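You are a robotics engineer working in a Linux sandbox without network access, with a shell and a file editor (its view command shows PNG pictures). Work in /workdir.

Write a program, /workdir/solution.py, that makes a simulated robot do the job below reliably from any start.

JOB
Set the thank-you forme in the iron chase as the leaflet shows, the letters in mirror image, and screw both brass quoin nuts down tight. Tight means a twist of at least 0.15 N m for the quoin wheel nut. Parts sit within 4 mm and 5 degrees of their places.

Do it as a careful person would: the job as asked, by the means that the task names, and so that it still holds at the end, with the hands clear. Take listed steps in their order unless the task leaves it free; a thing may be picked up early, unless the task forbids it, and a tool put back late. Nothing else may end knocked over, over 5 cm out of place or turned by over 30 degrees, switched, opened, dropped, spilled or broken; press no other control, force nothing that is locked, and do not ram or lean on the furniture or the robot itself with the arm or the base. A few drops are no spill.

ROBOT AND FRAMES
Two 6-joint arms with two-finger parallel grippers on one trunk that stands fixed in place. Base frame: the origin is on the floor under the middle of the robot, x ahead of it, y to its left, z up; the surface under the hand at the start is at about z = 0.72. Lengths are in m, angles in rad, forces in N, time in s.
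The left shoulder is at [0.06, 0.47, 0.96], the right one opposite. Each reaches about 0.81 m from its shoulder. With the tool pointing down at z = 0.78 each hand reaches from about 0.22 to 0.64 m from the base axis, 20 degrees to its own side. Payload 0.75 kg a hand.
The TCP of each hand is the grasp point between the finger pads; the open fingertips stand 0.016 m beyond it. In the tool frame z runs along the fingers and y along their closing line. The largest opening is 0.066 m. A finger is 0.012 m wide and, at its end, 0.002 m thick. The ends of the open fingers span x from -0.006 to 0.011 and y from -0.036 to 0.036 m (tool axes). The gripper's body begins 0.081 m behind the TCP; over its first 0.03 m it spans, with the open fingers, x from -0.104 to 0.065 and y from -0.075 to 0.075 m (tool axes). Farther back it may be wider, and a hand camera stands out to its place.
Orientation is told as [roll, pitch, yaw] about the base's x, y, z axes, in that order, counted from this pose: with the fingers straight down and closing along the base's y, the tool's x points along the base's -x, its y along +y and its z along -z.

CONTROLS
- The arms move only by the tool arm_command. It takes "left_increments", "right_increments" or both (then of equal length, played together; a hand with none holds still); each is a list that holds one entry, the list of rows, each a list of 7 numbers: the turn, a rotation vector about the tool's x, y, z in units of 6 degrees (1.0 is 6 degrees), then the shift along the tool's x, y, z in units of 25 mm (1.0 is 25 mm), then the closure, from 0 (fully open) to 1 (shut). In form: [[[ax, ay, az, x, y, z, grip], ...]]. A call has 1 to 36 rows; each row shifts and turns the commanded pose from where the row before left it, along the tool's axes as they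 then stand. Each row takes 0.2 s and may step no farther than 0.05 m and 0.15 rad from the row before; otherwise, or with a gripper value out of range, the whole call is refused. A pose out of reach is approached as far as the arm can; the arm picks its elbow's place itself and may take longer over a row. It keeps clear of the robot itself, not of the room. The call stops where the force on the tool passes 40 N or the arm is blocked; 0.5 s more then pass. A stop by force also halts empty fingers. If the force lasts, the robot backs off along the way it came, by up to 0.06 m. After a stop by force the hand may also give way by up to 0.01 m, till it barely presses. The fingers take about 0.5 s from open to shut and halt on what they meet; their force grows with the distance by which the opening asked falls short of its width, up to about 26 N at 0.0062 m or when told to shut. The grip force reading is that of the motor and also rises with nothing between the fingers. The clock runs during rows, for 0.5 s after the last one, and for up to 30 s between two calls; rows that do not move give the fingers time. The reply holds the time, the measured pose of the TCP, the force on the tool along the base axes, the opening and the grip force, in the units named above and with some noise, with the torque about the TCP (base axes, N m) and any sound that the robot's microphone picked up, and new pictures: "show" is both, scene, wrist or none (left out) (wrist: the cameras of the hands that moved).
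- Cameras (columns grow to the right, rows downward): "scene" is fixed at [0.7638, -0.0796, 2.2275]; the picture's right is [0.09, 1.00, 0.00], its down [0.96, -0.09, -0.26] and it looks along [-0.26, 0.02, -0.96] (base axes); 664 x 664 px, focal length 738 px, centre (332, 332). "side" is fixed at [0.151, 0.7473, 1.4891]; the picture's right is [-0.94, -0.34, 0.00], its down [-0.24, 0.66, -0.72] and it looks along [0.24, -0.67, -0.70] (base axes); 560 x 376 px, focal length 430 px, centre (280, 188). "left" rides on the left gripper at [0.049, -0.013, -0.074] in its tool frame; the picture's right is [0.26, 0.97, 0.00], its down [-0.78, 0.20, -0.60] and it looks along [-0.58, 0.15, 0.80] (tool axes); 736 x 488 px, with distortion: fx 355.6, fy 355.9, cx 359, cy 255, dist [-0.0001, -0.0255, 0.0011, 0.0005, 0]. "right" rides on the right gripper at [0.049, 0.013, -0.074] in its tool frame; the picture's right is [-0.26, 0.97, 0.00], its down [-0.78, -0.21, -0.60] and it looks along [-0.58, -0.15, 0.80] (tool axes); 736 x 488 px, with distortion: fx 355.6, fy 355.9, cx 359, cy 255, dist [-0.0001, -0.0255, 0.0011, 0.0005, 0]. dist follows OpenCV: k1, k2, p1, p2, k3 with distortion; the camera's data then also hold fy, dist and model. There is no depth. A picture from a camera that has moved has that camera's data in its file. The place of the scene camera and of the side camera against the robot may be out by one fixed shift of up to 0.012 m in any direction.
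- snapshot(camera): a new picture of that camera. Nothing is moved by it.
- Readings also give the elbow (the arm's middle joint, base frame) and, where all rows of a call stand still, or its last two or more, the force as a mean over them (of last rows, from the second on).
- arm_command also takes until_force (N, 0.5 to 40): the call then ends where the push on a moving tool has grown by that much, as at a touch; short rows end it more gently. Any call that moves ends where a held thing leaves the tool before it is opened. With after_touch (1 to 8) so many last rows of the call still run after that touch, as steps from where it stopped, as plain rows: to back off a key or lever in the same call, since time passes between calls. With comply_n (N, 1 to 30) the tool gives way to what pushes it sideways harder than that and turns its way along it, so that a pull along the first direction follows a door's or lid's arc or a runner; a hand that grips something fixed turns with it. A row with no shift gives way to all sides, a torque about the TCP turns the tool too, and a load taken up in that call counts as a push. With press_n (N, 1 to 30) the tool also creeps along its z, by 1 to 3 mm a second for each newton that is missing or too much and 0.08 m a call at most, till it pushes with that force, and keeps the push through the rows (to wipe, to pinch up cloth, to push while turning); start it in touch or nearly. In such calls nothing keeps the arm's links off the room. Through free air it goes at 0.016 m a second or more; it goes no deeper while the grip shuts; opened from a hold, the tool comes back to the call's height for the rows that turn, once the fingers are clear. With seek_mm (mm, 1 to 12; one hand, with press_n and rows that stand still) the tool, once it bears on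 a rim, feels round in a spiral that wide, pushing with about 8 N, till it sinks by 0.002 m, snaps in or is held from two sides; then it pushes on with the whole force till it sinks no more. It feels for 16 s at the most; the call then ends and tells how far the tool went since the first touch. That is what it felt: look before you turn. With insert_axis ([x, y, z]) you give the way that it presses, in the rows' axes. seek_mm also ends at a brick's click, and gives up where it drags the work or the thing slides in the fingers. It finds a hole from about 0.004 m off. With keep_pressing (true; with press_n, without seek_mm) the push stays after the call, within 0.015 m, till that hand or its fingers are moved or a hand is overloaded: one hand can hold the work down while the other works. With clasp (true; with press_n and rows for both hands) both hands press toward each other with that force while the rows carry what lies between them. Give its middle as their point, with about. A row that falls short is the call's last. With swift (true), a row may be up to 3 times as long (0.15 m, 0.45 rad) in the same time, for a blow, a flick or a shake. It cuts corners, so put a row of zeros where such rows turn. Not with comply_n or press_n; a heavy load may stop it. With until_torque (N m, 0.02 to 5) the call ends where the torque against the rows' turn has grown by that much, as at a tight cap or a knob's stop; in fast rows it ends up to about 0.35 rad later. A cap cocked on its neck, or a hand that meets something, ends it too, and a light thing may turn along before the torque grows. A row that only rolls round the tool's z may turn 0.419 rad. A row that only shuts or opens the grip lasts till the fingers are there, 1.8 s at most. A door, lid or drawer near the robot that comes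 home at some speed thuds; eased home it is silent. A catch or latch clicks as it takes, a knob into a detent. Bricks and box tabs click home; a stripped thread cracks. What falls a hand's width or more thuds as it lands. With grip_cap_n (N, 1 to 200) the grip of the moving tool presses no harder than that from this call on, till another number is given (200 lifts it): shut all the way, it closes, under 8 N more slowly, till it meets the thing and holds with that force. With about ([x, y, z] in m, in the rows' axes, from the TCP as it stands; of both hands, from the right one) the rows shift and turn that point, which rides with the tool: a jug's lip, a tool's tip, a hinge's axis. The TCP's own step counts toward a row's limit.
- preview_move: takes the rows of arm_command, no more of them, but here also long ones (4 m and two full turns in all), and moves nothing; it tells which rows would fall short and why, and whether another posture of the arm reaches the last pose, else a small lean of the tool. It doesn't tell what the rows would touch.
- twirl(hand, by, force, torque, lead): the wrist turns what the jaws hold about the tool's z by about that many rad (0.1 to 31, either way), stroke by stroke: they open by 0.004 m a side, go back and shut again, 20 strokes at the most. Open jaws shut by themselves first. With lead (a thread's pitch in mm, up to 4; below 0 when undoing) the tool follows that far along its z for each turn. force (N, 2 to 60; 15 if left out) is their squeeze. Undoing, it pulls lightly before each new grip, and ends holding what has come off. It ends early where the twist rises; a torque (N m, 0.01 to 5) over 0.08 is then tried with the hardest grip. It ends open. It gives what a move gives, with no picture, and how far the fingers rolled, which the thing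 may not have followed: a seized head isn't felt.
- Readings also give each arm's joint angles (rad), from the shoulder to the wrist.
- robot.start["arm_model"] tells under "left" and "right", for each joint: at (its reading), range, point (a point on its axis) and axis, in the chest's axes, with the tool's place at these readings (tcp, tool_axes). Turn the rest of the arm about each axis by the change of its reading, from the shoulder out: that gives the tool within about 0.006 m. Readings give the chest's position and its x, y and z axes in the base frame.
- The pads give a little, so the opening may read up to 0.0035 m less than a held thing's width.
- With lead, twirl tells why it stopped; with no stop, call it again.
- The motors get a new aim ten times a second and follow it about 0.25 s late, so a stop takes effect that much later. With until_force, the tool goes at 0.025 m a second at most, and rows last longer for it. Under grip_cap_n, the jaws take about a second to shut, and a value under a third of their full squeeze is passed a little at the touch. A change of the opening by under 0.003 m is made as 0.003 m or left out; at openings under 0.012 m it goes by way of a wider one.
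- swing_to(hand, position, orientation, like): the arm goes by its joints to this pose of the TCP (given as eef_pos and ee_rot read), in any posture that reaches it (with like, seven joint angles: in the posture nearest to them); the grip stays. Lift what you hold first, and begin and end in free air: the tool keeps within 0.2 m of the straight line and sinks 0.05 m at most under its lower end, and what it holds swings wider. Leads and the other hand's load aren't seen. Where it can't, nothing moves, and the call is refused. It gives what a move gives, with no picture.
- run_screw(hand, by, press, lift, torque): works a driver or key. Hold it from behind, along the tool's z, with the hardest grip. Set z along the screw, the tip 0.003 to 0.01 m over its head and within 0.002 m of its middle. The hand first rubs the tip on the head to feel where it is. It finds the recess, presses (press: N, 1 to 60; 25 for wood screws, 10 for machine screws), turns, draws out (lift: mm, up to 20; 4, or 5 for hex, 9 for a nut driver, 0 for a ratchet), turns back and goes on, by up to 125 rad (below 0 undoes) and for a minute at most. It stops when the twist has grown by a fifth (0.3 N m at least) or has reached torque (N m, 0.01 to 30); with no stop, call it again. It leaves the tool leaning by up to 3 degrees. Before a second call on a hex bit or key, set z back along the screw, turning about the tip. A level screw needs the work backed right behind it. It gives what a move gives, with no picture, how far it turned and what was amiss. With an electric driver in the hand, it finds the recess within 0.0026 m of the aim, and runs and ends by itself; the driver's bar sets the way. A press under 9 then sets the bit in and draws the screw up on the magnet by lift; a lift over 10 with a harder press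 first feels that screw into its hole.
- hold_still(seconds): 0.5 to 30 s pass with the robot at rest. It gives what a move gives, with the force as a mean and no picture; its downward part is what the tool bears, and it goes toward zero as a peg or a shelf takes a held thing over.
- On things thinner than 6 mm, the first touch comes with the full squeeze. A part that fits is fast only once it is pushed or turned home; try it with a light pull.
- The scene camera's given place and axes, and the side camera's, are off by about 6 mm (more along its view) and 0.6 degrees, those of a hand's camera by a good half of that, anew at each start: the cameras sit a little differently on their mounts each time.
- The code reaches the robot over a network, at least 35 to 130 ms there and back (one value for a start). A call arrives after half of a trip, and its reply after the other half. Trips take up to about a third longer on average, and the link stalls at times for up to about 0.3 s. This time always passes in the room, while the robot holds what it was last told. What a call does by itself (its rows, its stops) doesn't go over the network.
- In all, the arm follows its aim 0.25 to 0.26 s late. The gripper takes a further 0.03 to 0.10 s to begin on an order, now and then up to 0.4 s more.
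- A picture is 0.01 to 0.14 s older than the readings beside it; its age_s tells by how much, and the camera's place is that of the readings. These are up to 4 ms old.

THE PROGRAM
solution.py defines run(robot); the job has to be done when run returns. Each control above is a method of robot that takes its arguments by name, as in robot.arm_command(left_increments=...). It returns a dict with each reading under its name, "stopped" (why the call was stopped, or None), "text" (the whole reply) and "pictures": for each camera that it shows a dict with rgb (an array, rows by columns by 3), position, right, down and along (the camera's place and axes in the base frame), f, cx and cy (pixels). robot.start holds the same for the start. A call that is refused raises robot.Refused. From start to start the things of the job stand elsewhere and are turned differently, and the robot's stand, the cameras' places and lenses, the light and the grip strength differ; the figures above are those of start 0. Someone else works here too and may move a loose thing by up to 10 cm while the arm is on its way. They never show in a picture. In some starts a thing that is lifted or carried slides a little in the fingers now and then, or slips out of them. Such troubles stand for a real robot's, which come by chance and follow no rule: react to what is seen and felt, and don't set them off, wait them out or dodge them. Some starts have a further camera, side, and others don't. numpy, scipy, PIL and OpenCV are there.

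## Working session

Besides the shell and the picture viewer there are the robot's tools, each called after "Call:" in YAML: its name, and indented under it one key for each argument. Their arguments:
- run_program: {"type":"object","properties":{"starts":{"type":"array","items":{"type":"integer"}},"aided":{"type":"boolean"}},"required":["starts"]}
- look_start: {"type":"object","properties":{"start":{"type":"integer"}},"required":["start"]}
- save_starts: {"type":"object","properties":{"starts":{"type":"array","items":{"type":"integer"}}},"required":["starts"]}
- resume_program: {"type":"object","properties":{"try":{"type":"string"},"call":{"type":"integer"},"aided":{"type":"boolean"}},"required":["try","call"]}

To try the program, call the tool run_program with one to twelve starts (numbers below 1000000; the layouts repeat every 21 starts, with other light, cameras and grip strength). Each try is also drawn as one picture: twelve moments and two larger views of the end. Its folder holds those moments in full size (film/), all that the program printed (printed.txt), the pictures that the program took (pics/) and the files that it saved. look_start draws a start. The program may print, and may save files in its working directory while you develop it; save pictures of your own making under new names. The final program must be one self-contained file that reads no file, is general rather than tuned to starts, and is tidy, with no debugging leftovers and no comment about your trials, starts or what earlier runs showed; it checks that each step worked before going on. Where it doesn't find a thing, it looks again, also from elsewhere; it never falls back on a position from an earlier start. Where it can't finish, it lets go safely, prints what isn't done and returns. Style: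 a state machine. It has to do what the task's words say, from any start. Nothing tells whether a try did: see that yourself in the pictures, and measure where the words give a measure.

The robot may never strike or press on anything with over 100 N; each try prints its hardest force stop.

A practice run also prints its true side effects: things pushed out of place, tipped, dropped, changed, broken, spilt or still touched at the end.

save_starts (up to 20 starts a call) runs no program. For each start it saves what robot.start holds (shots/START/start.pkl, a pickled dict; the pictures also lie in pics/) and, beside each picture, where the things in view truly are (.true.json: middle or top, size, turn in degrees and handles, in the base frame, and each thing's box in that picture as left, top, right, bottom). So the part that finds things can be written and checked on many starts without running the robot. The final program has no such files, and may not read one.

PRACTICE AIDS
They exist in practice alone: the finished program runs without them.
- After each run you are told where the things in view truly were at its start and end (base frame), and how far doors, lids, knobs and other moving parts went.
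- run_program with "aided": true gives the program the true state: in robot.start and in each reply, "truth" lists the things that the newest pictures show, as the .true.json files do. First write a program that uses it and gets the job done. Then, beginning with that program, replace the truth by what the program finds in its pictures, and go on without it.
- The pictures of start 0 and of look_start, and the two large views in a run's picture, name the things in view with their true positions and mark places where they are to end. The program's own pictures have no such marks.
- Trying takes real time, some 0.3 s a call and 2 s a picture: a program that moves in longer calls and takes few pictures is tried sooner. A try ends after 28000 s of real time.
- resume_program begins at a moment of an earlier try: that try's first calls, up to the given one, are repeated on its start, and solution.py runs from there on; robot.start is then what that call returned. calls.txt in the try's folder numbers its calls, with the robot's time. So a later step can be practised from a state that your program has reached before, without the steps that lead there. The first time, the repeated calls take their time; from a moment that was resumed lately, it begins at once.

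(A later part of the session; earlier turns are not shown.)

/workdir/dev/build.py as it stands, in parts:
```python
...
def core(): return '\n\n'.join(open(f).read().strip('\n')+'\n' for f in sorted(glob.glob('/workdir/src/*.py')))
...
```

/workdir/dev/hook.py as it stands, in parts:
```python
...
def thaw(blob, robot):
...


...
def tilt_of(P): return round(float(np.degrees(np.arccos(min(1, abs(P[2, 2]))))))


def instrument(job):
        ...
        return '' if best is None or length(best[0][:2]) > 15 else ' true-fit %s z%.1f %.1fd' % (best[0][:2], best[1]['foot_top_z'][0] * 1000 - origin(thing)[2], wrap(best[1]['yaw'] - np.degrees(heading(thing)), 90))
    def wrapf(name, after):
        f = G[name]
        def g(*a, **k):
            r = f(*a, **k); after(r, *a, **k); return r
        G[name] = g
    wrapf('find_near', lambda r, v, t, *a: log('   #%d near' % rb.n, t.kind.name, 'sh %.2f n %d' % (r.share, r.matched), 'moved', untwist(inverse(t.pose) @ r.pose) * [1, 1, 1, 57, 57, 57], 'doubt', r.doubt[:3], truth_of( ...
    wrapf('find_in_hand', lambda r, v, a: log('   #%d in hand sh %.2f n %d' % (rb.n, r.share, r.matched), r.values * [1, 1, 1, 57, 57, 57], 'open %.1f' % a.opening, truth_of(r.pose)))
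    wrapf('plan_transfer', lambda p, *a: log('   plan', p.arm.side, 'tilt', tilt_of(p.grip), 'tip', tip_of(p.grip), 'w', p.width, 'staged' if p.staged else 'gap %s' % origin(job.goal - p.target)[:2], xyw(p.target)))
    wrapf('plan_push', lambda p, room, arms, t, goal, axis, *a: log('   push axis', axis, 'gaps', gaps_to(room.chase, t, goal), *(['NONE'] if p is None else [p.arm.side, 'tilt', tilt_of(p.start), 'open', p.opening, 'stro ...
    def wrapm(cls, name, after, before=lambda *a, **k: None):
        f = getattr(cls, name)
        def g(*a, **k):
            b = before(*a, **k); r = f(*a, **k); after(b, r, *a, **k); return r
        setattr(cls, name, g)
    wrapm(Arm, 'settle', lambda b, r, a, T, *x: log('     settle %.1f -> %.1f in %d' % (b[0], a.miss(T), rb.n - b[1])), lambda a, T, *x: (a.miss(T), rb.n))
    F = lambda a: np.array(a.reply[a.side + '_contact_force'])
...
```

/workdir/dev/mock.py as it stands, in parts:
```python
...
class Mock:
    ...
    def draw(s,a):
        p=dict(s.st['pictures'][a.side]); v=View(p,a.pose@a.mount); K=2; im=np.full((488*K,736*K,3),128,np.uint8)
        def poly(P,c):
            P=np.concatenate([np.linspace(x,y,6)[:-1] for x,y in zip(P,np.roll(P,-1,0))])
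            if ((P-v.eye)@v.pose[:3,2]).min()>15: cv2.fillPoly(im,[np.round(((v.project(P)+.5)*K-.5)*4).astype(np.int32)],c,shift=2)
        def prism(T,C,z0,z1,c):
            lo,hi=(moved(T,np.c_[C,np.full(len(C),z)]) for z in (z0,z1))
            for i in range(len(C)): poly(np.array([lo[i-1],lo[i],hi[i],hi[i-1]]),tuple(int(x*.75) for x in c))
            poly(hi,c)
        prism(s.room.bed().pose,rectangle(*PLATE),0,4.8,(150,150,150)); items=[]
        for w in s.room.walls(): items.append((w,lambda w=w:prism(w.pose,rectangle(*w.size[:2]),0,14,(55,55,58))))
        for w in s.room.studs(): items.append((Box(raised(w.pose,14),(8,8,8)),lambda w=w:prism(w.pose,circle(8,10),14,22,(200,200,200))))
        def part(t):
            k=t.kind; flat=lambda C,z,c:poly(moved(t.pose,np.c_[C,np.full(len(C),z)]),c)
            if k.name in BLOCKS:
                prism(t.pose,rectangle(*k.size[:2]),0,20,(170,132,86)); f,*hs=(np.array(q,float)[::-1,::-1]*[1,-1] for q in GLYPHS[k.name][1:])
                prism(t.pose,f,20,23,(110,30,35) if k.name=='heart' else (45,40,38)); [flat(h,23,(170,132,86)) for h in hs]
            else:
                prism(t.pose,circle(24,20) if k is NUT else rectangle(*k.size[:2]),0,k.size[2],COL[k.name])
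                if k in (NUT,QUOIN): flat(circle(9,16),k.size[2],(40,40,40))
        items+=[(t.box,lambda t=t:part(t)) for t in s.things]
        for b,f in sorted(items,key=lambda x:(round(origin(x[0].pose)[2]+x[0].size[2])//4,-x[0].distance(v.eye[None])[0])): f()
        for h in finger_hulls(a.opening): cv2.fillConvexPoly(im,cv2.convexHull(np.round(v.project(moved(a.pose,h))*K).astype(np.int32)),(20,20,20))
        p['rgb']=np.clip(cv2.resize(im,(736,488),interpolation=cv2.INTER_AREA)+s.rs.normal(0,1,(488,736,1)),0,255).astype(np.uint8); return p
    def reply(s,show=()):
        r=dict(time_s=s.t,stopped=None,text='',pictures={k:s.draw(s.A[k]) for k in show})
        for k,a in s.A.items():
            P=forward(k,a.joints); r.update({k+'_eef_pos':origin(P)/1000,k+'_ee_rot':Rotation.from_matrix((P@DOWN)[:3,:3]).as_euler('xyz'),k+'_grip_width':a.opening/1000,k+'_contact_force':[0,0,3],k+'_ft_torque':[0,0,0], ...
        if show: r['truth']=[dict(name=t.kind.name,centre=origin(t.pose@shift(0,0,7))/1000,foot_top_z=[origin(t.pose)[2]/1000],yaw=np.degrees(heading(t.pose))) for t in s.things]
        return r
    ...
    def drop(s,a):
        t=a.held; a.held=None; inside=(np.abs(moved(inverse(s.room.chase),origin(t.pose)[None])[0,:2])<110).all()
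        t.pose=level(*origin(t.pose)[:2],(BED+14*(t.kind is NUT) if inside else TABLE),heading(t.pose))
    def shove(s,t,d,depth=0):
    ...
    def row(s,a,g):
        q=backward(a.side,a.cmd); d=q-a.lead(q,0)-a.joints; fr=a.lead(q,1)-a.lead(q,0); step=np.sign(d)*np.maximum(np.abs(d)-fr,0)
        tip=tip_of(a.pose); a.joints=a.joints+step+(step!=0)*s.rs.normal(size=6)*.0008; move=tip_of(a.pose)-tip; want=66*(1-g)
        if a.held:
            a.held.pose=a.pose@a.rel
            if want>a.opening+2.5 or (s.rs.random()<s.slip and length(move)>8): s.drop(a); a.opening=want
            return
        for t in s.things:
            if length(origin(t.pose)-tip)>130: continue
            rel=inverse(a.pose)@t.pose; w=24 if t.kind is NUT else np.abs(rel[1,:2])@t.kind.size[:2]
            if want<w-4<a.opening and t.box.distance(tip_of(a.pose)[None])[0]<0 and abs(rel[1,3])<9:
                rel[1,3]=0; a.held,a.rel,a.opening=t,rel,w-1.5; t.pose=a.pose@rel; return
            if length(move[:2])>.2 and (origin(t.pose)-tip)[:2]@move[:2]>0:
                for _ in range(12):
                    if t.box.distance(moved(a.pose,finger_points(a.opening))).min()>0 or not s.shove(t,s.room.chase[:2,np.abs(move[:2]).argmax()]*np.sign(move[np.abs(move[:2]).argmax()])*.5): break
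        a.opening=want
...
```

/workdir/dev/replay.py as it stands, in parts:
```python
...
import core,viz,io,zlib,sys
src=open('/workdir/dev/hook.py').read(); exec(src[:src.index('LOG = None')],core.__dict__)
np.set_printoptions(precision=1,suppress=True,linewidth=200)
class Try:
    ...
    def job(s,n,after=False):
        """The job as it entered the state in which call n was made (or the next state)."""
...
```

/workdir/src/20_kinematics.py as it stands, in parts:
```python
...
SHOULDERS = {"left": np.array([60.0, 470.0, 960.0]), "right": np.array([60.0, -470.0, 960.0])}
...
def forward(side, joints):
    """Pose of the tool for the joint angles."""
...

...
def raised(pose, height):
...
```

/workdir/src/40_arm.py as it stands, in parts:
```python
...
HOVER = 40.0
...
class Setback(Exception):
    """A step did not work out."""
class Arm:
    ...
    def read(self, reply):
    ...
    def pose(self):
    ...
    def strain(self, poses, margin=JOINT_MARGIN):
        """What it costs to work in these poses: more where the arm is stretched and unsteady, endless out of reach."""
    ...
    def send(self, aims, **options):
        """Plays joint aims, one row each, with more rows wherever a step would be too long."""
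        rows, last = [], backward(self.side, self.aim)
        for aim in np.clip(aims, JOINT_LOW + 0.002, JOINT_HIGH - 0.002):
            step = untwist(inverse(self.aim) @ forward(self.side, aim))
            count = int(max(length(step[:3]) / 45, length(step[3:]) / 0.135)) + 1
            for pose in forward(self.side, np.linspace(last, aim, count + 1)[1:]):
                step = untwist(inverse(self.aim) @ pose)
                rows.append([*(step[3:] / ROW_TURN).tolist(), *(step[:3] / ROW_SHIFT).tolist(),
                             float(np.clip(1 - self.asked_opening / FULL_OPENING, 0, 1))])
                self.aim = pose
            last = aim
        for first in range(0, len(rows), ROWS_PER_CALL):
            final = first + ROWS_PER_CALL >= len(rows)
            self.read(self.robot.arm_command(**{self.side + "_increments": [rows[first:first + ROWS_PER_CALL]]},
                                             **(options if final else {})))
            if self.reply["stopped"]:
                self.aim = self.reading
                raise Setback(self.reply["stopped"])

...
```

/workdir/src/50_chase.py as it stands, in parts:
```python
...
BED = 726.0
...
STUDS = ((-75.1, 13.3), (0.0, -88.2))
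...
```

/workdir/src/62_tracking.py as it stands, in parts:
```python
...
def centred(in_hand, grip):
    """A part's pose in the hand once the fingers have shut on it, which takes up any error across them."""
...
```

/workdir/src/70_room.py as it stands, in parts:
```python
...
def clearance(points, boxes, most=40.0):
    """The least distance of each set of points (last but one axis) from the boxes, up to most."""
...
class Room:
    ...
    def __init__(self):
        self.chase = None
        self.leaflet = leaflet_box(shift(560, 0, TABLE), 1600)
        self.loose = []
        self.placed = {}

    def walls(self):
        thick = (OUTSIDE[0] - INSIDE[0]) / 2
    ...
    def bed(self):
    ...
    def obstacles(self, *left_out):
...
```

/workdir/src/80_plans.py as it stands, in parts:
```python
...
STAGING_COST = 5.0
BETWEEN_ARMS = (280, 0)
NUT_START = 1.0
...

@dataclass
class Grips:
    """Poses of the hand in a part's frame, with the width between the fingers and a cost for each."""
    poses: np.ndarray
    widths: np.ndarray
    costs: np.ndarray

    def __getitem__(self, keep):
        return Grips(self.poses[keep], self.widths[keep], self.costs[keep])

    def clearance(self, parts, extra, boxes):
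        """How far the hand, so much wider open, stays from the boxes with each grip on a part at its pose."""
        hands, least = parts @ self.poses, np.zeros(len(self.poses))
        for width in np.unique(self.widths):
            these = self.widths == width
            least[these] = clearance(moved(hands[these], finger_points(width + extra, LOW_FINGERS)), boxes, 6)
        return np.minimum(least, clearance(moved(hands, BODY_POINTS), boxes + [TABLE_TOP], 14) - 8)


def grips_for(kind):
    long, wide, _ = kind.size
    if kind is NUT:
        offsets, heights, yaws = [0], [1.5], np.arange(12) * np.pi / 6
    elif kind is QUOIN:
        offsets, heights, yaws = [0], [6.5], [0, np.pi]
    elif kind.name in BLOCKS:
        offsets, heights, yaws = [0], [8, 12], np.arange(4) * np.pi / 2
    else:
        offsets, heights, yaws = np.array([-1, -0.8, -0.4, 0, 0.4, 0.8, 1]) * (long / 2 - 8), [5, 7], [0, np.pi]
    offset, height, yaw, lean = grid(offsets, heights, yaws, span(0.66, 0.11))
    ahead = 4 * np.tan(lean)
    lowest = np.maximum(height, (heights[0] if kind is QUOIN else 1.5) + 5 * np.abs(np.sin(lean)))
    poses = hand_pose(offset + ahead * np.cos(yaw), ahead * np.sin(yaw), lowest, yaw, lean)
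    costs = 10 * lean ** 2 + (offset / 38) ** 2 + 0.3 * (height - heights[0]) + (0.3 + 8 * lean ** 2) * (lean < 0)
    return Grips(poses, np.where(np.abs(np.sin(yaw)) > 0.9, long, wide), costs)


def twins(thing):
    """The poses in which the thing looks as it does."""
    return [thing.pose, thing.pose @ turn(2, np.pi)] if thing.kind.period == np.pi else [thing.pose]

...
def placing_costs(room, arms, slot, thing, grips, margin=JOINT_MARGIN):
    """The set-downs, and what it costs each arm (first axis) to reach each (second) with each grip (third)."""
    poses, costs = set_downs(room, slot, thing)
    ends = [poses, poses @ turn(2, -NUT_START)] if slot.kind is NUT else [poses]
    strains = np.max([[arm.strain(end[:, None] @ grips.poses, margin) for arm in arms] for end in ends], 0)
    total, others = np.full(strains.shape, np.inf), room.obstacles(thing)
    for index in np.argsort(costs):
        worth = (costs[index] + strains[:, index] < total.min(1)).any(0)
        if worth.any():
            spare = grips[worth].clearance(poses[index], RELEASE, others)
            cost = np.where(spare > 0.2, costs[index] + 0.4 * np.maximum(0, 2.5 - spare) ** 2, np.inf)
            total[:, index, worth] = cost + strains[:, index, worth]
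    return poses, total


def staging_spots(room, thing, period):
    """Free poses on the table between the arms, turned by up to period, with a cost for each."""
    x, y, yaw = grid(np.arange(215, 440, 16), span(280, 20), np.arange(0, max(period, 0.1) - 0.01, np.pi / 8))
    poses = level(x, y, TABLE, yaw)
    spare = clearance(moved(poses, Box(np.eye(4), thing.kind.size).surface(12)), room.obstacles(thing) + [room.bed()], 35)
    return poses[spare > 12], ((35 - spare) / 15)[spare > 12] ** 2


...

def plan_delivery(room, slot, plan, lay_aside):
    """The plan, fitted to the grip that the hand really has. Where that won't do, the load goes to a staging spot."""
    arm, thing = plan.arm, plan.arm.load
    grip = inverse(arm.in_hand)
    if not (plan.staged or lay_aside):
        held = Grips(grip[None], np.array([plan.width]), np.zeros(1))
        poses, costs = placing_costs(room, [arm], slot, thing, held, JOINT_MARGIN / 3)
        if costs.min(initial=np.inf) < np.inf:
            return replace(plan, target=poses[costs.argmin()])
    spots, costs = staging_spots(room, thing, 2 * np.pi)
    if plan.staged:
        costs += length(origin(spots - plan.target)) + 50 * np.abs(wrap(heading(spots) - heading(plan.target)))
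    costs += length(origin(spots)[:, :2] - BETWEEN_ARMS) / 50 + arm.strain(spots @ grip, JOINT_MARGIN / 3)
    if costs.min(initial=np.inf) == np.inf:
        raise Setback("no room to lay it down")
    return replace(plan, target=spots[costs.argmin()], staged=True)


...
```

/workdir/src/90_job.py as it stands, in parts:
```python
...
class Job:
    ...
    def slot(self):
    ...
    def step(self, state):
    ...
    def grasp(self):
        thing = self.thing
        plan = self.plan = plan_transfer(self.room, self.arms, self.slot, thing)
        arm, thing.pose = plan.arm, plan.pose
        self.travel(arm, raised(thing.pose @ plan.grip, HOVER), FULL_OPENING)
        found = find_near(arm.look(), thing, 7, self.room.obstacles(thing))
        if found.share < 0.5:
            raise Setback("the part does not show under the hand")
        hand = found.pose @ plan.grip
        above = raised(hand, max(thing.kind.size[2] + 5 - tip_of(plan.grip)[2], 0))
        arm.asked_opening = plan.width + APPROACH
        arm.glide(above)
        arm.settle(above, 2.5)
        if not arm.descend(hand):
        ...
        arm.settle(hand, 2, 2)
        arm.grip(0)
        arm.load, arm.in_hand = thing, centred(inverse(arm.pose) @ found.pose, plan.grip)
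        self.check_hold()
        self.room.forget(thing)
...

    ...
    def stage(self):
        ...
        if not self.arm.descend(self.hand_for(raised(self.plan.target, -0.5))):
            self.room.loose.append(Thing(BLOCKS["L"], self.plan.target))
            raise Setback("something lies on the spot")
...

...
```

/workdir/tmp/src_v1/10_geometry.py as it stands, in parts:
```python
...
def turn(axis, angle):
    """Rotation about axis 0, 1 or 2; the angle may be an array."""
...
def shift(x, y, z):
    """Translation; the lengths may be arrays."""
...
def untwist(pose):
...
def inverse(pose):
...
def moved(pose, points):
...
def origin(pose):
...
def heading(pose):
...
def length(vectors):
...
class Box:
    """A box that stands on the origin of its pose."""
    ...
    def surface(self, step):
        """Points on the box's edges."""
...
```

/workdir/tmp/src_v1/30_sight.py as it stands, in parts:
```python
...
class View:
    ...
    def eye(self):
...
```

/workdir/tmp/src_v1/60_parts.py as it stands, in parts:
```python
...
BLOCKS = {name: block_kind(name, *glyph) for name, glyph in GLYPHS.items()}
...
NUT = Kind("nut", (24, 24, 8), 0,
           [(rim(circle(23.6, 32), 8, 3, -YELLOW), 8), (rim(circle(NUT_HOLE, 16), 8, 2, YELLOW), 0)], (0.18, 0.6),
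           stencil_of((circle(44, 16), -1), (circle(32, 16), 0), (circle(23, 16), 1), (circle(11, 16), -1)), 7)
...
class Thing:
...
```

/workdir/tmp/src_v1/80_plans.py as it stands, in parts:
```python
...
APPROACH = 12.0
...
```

```bash
cd /workdir; python - <<'EOF'
def sub(f,a,b):
    s=open(f).read(); assert s.count(a)==1,(f,a,s.count(a)); open(f,'w').write(s.replace(a,b))
sub('src/90_job.py','self.room.loose.append(Thing(BLOCKS["L"], self.plan.target))','self.room.taken.append(Box(self.plan.target, self.thing.kind.size))')
sub('src/70_room.py','        self.placed = {}\n','        self.placed = {}\n        self.taken = []\n')
sub('src/80_plans.py','''    spare = clearance(moved(poses, Box(np.eye(4), thing.kind.size).surface(12)), room.obstacles(thing) + [room.bed()], 35)
''','''    boxes = room.obstacles(thing) + room.taken + [room.bed()]
    spare = clearance(moved(poses, Box(np.eye(4), thing.kind.size).surface(12)), boxes, 35)
''')
sub('dev/mock.py','''        if a.held:
            a.held.pose''','''        a.tq=0
        if a.held and a.held.kind is NUT:
            t=a.held; loc=origin(inverse(s.room.chase)@a.pose@a.rel); st=min(STUDS,key=lambda x:length(loc[:2]-x))
            if not hasattr(t,'h') and length(loc[:2]-st)<2 and loc[2]<22.5: t.h=8.; t.st=st
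            if hasattr(t,'h'):
                t.h=max(0,t.h-step[5]*1.25/6.28); t.pose=s.room.chase@shift(*t.st,14+t.h); a.tq=.4*(t.h==0)
                if want>a.opening+2.5: a.held=None; a.opening=want
                elif move[2]>1.5 and abs(step[5])<.02: a.joints=a.joints-step
                return
        if a.held:
            a.held.pose''')
sub('dev/mock.py',"k+'_ft_torque':[0,0,0]","k+'_ft_torque':[0,0,getattr(a,'tq',0)]")
sub('dev/mock.py',"0,4.8,(150","0,6,(150")
sub('dev/mock.py',"(BED+14*(t.kind is NUT) if inside","(BED if inside")
EOF
cd dev; export OMP_NUM_THREADS=1 OPENBLAS_NUM_THREADS=1; echo 'SLOTS=[15,16,17,18]' > opt.py; python build.py hook.py opt.py; (time python mock.py 19) 2>&1 | tail -20 & (time python mock.py 3) 2>&1 | tail -20; wait; tail -n +20 ../tmp/mock19/log.txt | cut -c1-170 | sed 's/  */ /g' | head -120
```

```text
  File "/workdir/solution.py", line 581, in follow
    self.send(np.vstack([aims] + [aims[-1]] * rest), **options)
    ~~~~~~~~~^^^^^^^^^^^^^^^^^^^^^^^^^^^^^^^^^^^^^^^^^^^^^^^^^^
  File "/workdir/solution.py", line 566, in send
    self.read(self.robot.arm_command(**{self.side + "_increments": [rows[first:first + ROWS_PER_CALL]]},
              ~~~~~~~~~~~~~~~~~~~~~~^^^^^^^^^^^^^^^^^^^^^^^^^^^^^^^^^^^^^^^^^^^^^^^^^^^^^^^^^^^^^^^^^^^^
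                                     **(options if final else {})))
                                     ^^^^^^^^^^^^^^^^^^^^^^^^^^^^^
  File "/workdir/solution.py", line 1917, in call
    try: reply = getattr(self.robot, name)(**args)
                 ~~~~~~~~~~~~~~~~~~~~~~~~~^^^^^^^^
  File "/workdir/dev/mock.py", line 95, in arm_command
    assert length(np.array(row[:3]))*ROW_TURN<.15 and length(np.array(row[3:6]))*25<50 and 0<=row[6]<=1
           ^^^^^^^^^^^^^^^^^^^^^^^^^^^^^^^^^^^^^^^^^^^^^^^^^^^^^^^^^^^^^^^^^^^^^^^^^^^^^^^^^^^^^^^^^^^^
AssertionError
sim time 380 [('nar', np.float64(605.7)), ('wid', np.float64(294.0)), ('K', np.float64(200.4)), ('N', np.float64(188.1)), ('A', np.float64(454.0)), ('H', np.float64(261.7)), ('T', np.float64(290.7)), ('reg', np.float64(412.9)), ('hea', np.float64(174.4)), ('U', np.float64(282.5)), ('O', np.float64(265.6)), ('Y', np.float64(388.0)), ('hea', np.float64(205.4)), ('wid', np.float64(196.0)), ('nar', np.float64(457.6)), ('quo', np.float64(0.6)), ('quo', np.float64(0.7)), ('nut', np.float64(7.9)), ('nut', np.float64(126.5))]

real	0m58.462s
user	0m56.949s
sys	0m0.936s
grasp: no way to take it
grasp: no way to take it
grasp: no way to take it
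grasp: no way to take it
grasp: no way to take it
grasp: no way to take it
grasp: no way to take it
grasp: no way to take it
grasp: no way to take it
grasp: no way to take it
grasp: no way to take it
grasp: no way to take it
grasp: no way to take it
grasp: no way to take it
to do 4
sim time 233 [('nar', np.float64(529.1)), ('wid', np.float64(292.2)), ('K', np.float64(189.9)), ('N', np.float64(336.3)), ('A', np.float64(379.9)), ('H', np.float64(591.6)), ('T', np.float64(275.7)), ('reg', np.float64(390.7)), ('hea', np.float64(194.3)), ('U', np.float64(474.7)), ('O', np.float64(259.1)), ('Y', np.float64(313.5)), ('hea', np.float64(277.7)), ('wid', np.float64(242.4)), ('nar', np.float64(369.7)), ('quo', np.float64(271.6)), ('quo', np.float64(339.8)), ('nut', np.float64(232.0)), ('nut', np.float64(154.8))]

real	1m16.736s
user	1m14.980s
sys	0m0.941s
 #54 spot hea:0.98 E:0.93 T:0.92 O:0.91 N:0.87 A:0.72
#54 t117 cpu36 survey quoin
 #56 spot L:0.93 U:0.93 A:0.87
#56 t122 cpu38 survey quoin
 #58 spot nut:0.97 hea:0.96 H:0.91 A:0.81
#58 t126 cpu40 survey quoin
 #60 spot 
#60 t130 cpu41 survey quoin
 #62 spot hea:0.98
#62 t133 cpu42 survey quoin
 #65 spot nar:0.95 reg:0.88
#65 t138 cpu44 survey quoin
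 #67 spot reg:1.00 quo:0.85 wid:0.65
#67 t142 cpu46 choose quoin
#67 t142 cpu46 review quoin
 align [-0.1 0.1 -0.5]
#69 t148 cpu46 choose quoin
#69 t148 cpu46 inspect quoin
 #72 spot quo:1.00
#72 t157 cpu48 grasp quoin
!! #72 grasp: no way to take it
#72 t157 cpu48 recover quoin
#75 t159 cpu48 choose quoin
#75 t159 cpu48 inspect quoin
 #77 spot quo:1.00
#77 t161 cpu50 grasp quoin
!! #77 grasp: no way to take it
#77 t161 cpu50 recover quoin
#80 t163 cpu50 choose quoin
#80 t163 cpu50 inspect quoin
 #82 spot quo:1.00
#82 t165 cpu52 grasp quoin
!! #82 grasp: no way to take it
#82 t165 cpu52 recover quoin
#85 t168 cpu52 choose quoin
#85 t168 cpu52 inspect quoin
 #87 spot quo:1.00
#87 t170 cpu54 grasp quoin
!! #87 grasp: no way to take it
#87 t170 cpu54 recover quoin
#90 t172 cpu54 choose quoin
#90 t172 cpu54 inspect quoin
 #92 spot quo:1.00
#92 t174 cpu55 grasp quoin
!! #92 grasp: no way to take it
#92 t174 cpu56 recover quoin
#95 t177 cpu56 choose quoin
#95 t177 cpu56 inspect quoin
 #97 spot quo:1.00
#97 t179 cpu57 grasp quoin
!! #97 grasp: no way to take it
#97 t179 cpu57 recover quoin
#100 t181 cpu58 choose quoin
#100 t181 cpu58 inspect quoin
 #102 spot quo:1.00
#102 t183 cpu59 grasp quoin
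!! #102 grasp: no way to take it
#102 t183 cpu59 recover quoin
#105 t185 cpu59 choose quoin
#105 t185 cpu59 inspect quoin
 #107 spot quo:1.00
#107 t187 cpu61 grasp quoin
!! #107 grasp: no way to take it
#107 t187 cpu61 recover quoin
#110 t190 cpu61 choose quoin
#110 t190 cpu61 inspect quoin
 #112 spot quo:1.00
#112 t192 cpu62 grasp quoin
!! #112 grasp: no way to take it
#112 t192 cpu63 recover quoin
#115 t194 cpu63 choose quoin
#115 t194 cpu63 inspect quoin
 #117 spot quo:1.00
#117 t196 cpu64 grasp quoin
!! #117 grasp: no way to take it
#117 t196 cpu64 recover quoin
#120 t199 cpu64 choose quoin
#120 t199 cpu64 inspect quoin
 #122 spot quo:1.00
#122 t201 cpu66 grasp quoin
!! #122 grasp: no way to take it
#122 t201 cpu66 recover quoin
#125 t203 cpu66 choose quoin
#125 t203 cpu66 inspect quoin
 #127 spot quo:1.00
#127 t205 cpu67 grasp quoin
!! #127 grasp: no way to take it
#127 t205 cpu68 recover quoin
#130 t207 cpu68 choose quoin
#130 t207 cpu68 inspect quoin
 #132 spot quo:1.00
#132 t209 cpu69 grasp quoin
!! #132 grasp: no way to take it
#132 t209 cpu69 recover quoin
#135 t212 cpu69 choose quoin
#135 t212 cpu69 inspect quoin
 #137 spot quo:1.00
#137 t214 cpu70 grasp quoin
!! #137 grasp: no way to take it
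#137 t214 cpu71 recover quoin
#140 t216 cpu71 choose quoin
#140 t216 cpu71 inspect quoin
 #142 spot quo:1.00
#142 t218 cpu72 grasp quoin
!! #142 grasp: no way to take it
#142 t218 cpu72 recover quoin
#145 t221 cpu72 choose quoin
#145 t221 cpu73 inspect quoin
 #147 spot quo:1.00
#147 t223 cpu74 grasp quoin
!! #147 grasp: no way to take it
#147 t223 cpu74 recover quoin
#150 t225 cpu74 choose quoin
#150 t225 cpu74 inspect quoin
 #152 spot quo:1.00
#152 t227 cpu75 grasp quoin
!! #152 grasp: no way to take it
#152 t227 cpu76 recover quoin
#155 t229 cpu76 choose quoin
#155 t229 cpu76 finish quoin
```

```bash
cd /workdir/dev; export OMP_NUM_THREADS=1 OPENBLAS_NUM_THREADS=1; grep -A12 -B12 Traceback ../tmp/mock3/log.txt | cut -c1-170 | sed 's/  */ /g'; cat > t37.py <<'EOF'
from replay import *
T=Try('../tmp/mock19'); j=T.job(73); j=core.thaw([x for x in T.states if x[1]=='grasp'][0][2],j.robot)[0]
t=j.thing; print(origin(t.pose),np.degrees(heading(t.pose)),origin(j.room.chase),[length((origin(t.pose)-s)[:2]) for s in SHOULDERS.values()])
g=grips_for(t.kind)
for a in j.arms:
    for p in twins(t): print(a.side,np.round(a.strain(p@g.poses),1),g.clearance(p,APPROACH,j.room.obstacles(t)))
EOF
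python t37.py
```

```text
 plan left tilt 0 tip [0. 0. 1.5] w 24 gap [0. 0.] 393.3 149.4 745.0 0.6d
 #160 near nut sh 1.00 n 48 moved [0.6 0. 0.2 0. 0. 0. ] doubt [0.1 0.1 0.2] true-fit [ 0. -0.2] z-0.2 -37.2d
 settle 0.8 -> 0.8 in 0
 #162 contact miss [ 0.3 0.1 -0. ] F [0 0 3] tq -0.00 op 36.0 q3 1.69
 settle 0.4 -> 0.4 in 0
 #165 in hand sh 1.00 n 36 [ 0.8 -0.2 -1.5 -0.1 -1.5 0. ] open 22.5 true-fit [-1. -0.3] z-1.7 -37.3d
#165 t372 cpu58 carry nut
#166 t375 cpu58 start_nut nut
 #167 in hand sh 1.00 n 36 [ 0.1 -0. -0.2 -0. -0.2 -0. ] open 22.5 true-fit [-0.1 0. ] z-53.8 -0.0d
 align [-0.2 -0.2 0.3]
 settle 0.4 -> 0.4 in 0
 #169 contact miss [-0.3 0.2 0.2] F [0 0 3] tq -0.00 op 22.5 q3 1.64
Traceback (most recent call last):
 File "/workdir/solution.py", line 2002, in run
 while state: state = job.step(state)
 ~~~~~~~~^^^^^^^
 File "/workdir/solution.py", line 1985, in logged
 return step(state)
 File "/workdir/solution.py", line 1505, in step
 return state()
 File "/workdir/solution.py", line 1830, in start_nut
 arm.follow(turns @ self.hand_for(self.plan.target), free=False)
 ~~~~~~~~~~^^^^^^^^^^^^^^^^^^^^^^^^^^^^^^^^^^^^^^^^^^^^^^^^^^^^^
 File "/workdir/solution.py", line 1971, in g
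 b = before(*a, **k); r = f(*a, **k); after(b, r, *a, **k); return r
[612.5 222.7 720. ] 51.75005138461022 [548.5 -22.7 726. ] [np.float64(605.2987424078196), np.float64(886.0208773737799)]
left [inf inf inf inf inf inf inf inf inf inf inf inf inf inf inf inf inf inf inf inf inf inf inf inf inf inf] [ 6.   6.   6.   6.   6.   6.   6.   6.   6.   6.   6.   6.   6.  -9.8  5.9  6.   6.   6.   6.   6.   6.   6.   6.   6.   6.   6. ]
left [inf inf inf inf inf inf inf inf inf inf inf inf inf inf inf inf inf inf inf inf inf inf inf inf inf inf] [-9.8  5.9  6.   6.   6.   6.   6.   6.   6.   6.   6.   6.   6.   6.   6.   6.   6.   6.   6.   6.   6.   6.   6.   6.   6.   6. ]
right [inf inf inf inf inf inf inf inf inf inf inf inf inf inf inf inf inf inf inf inf inf inf inf inf inf inf] [ 6.   6.   6.   6.   6.   6.   6.   6.   6.   6.   6.   6.   6.  -9.8  5.9  6.   6.   6.   6.   6.   6.   6.   6.   6.   6.   6. ]
right [inf inf inf inf inf inf inf inf inf inf inf inf inf inf inf inf inf inf inf inf inf inf inf inf inf inf] [-9.8  5.9  6.   6.   6.   6.   6.   6.   6.   6.   6.   6.   6.   6.   6.   6.   6.   6.   6.   6.   6.   6.   6.   6.   6.   6. ]
```

```bash
cd /workdir; python - <<'EOF'
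def sub(f,a,b):
    s=open(f).read(); assert s.count(a)==1,(f,a,s.count(a)); open(f,'w').write(s.replace(a,b))
sub('src/40_arm.py','''            step = untwist(inverse(self.aim) @ forward(self.side, aim))
            count = int(max(length(step[:3]) / 45, length(step[3:]) / 0.135)) + 1
''','''            way = forward(self.side, np.linspace(last, aim, 5))
            steps = 4 * np.array([untwist(step) for step in inverse(way[:-1]) @ way[1:]])
            count = int(max(length(steps[:, :3]).max() / 45, length(steps[:, 3:]).max() / 0.14)) + 1
''')
sub('src/80_plans.py','''    ends = [poses, poses @ turn(2, -NUT_START)] if slot.kind is NUT else [poses]
    strains = np.max([[arm.strain(end[:, None] @ grips.poses, margin) for arm in arms] for end in ends], 0)
''','''    turns = turn(2, -np.linspace(0, NUT_START, 6 if slot.kind is NUT else 1))
    strains = np.max([[arm.strain((poses @ turned)[:, None] @ grips.poses, margin) for arm in arms] for turned in turns], 0)
''')
s=open('src/80_plans.py').read()
a=s.index('@dataclass\nclass Transfer'); b=s.index('def plan_delivery')
s=s[:a]+'''@dataclass
class Transfer:
    """One arm's pick of a thing at a pose, and where it is taken: to a set-down, or to a staging spot for another pick.

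    A thing that is too far off for the grip is taken with the hand rocked over, which tips it into the fingers.
    """
    arm: Arm
    pose: np.ndarray
    rock: np.ndarray
    grip: np.ndarray
    width: float
    target: np.ndarray
    staged: bool


def plan_transfer(room, arms, slot, thing):
    grips, others = grips_for(thing.kind), room.obstacles(thing)
    poses, placing = placing_costs(room, arms, slot, thing, grips)
    spots, spot_costs = staging_spots(room, thing, thing.kind.period)
    onward = 60 + length(origin(spots)[:, :2] - BETWEEN_ARMS) / 20
    at_spots = [arm.strain(spots[:, None] @ grips.poses) for arm in arms]
    for strains, costs in zip(at_spots, placing.min(1, initial=np.inf) + grips.costs):
        onward = np.minimum(onward, (strains + costs).min(1))
    best = np.inf, None
    for angle, pose, (index, arm) in itertools.product((0, 0.1, -0.1, 0.2, -0.2, 0.3, -0.3), twins(thing), enumerate(arms)):
        rock = shift(0, 0, thing.kind.size[1] * abs(angle) / 4) @ turn(0, angle)
        picking = grips.costs + arm.strain(pose @ rock @ grips.poses) + 20 * abs(angle)
        if picking.min() >= best[0]:
            continue
        spare = grips.clearance(pose @ rock, APPROACH, others)
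        picking = np.where(spare > 0.5, picking + 0.1 * (6 - spare) ** 2, np.inf)
        ways = [(spots, at_spots[index] + (spot_costs + onward + STAGING_COST)[:, None] + picking, True),
                (poses, placing[index] + picking, False)]
        for targets, costs, staged in ways[:1 if angle else 2]:
            for target, grip in zip(*np.unravel_index(np.argsort(costs, axis=None)[:40], costs.shape)):
                if costs[target, grip] < best[0] and (
                        not staged or grips[[grip]].clearance(targets[target], APPROACH, others)[0] > 2):
                    best = costs[target, grip], Transfer(arm, pose, rock, grips.poses[grip], grips.widths[grip],
                                                         targets[target], staged)
    if best[1] is None:
        raise Setback("no way to take it")
    return best[1]


'''+s[b:]
open('src/80_plans.py','w').write(s)
sub('src/90_job.py','raised(thing.pose @ plan.grip, HOVER)','raised(thing.pose @ plan.rock @ plan.grip, HOVER)')
sub('src/90_job.py','hand = found.pose @ plan.grip','hand = found.pose @ plan.rock @ plan.grip')
sub('src/90_job.py','centred(inverse(arm.pose) @ found.pose, plan.grip)','centred(inverse(arm.pose) @ found.pose @ plan.rock, plan.grip)')
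sub('dev/hook.py',"'w', p.width,","'w', p.width, 'rock %d' % tilt_of(p.rock) * (tilt_of(p.rock) > 0),")
sub('dev/mock.py',"rel[1,3]=0; a.held","rel=rel@turn(0,-np.arctan2(rel[1,2],-np.sign(rel[1,1])*-abs(rel[1,1]))*0); rel[1,3]=0; a.held")
EOF
cd dev; export OMP_NUM_THREADS=1 OPENBLAS_NUM_THREADS=1; python build.py hook.py opt.py; (time python mock.py 19) 2>&1 | tail -8 & (time python mock.py 3) 2>&1 | tail -8; wait; grep -v spot ../tmp/mock19/log.txt | grep -v survey | cut -c1-150 | sed 's/  */ /g' | grep "plan\|!!\|stroke\|deliv\|next_slot"
```

```text
Still running in the background as job /tmp/bash_jobs.1000/2fed64cb6636 (pid 5047).
```

```bash
ls /tmp/bash_jobs.1000/2fed64cb6636; cat /tmp/bash_jobs.1000/2fed64cb6636/stdout | tail -30; cat /tmp/bash_jobs.1000/2fed64cb6636/stderr | tail; ps aux | grep mock | head; tail -20 /workdir/tmp/mock19/log.txt; wc -l /workdir/tmp/mock19/log.txt /workdir/tmp/mock3/log.txt
```

```text
pid
stderr
stdout
waiter
agent     5085  0.0  0.0   4320  2648 ?        S    11:49   0:00 grep mock
     #3805 contact miss [ 0.  -0.3 -0.3] F [0 0 3] tq 0.39 op 22.5 q3 0.64
#3806 t9590 cpu599 screw nut
     align [-0.2 -0.1  0.2]
   #3808 on stud [-0.3 -1.4  1.9] sh 1.00 n 48
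     #3809 contact miss [ 0.4 -0.3 -0. ] F [0 0 3] tq -0.00 op 35.0 q3 0.63
     settle 0.5 -> 0.5 in 0
     #3811 contact miss [ 0.1 -0.2 -0.4] F [0 0 3] tq 0.39 op 22.5 q3 0.64
#3812 t9605 cpu601 screw nut
     align [-0.3 -0.1  0.2]
   #3814 on stud [-0.4 -1.4  1.9] sh 1.00 n 48
     #3815 contact miss [-0.1  0.8  0.4] F [0 0 3] tq -0.00 op 35.0 q3 0.63
     settle 0.9 -> 0.9 in 0
     #3817 contact miss [-0.3  0.1 -0.8] F [0 0 3] tq 0.39 op 22.5 q3 0.64
#3818 t9621 cpu602 screw nut
     align [-0.3 -0.1  0.2]
   #3820 on stud [-0.3 -1.4  1.9] sh 1.00 n 48
     #3821 contact miss [0.1 0.4 0.1] F [0 0 3] tq -0.00 op 35.0 q3 0.63
     settle 0.4 -> 0.4 in 0
     #3823 contact miss [0.2 0.2 0.5] F [0 0 3] tq 0.39 op 22.5 q3 0.64
#3824 t9636 cpu603 screw nut
  3818 /workdir/tmp/mock19/log.txt
  3779 /workdir/tmp/mock3/log.txt
  7597 total
```

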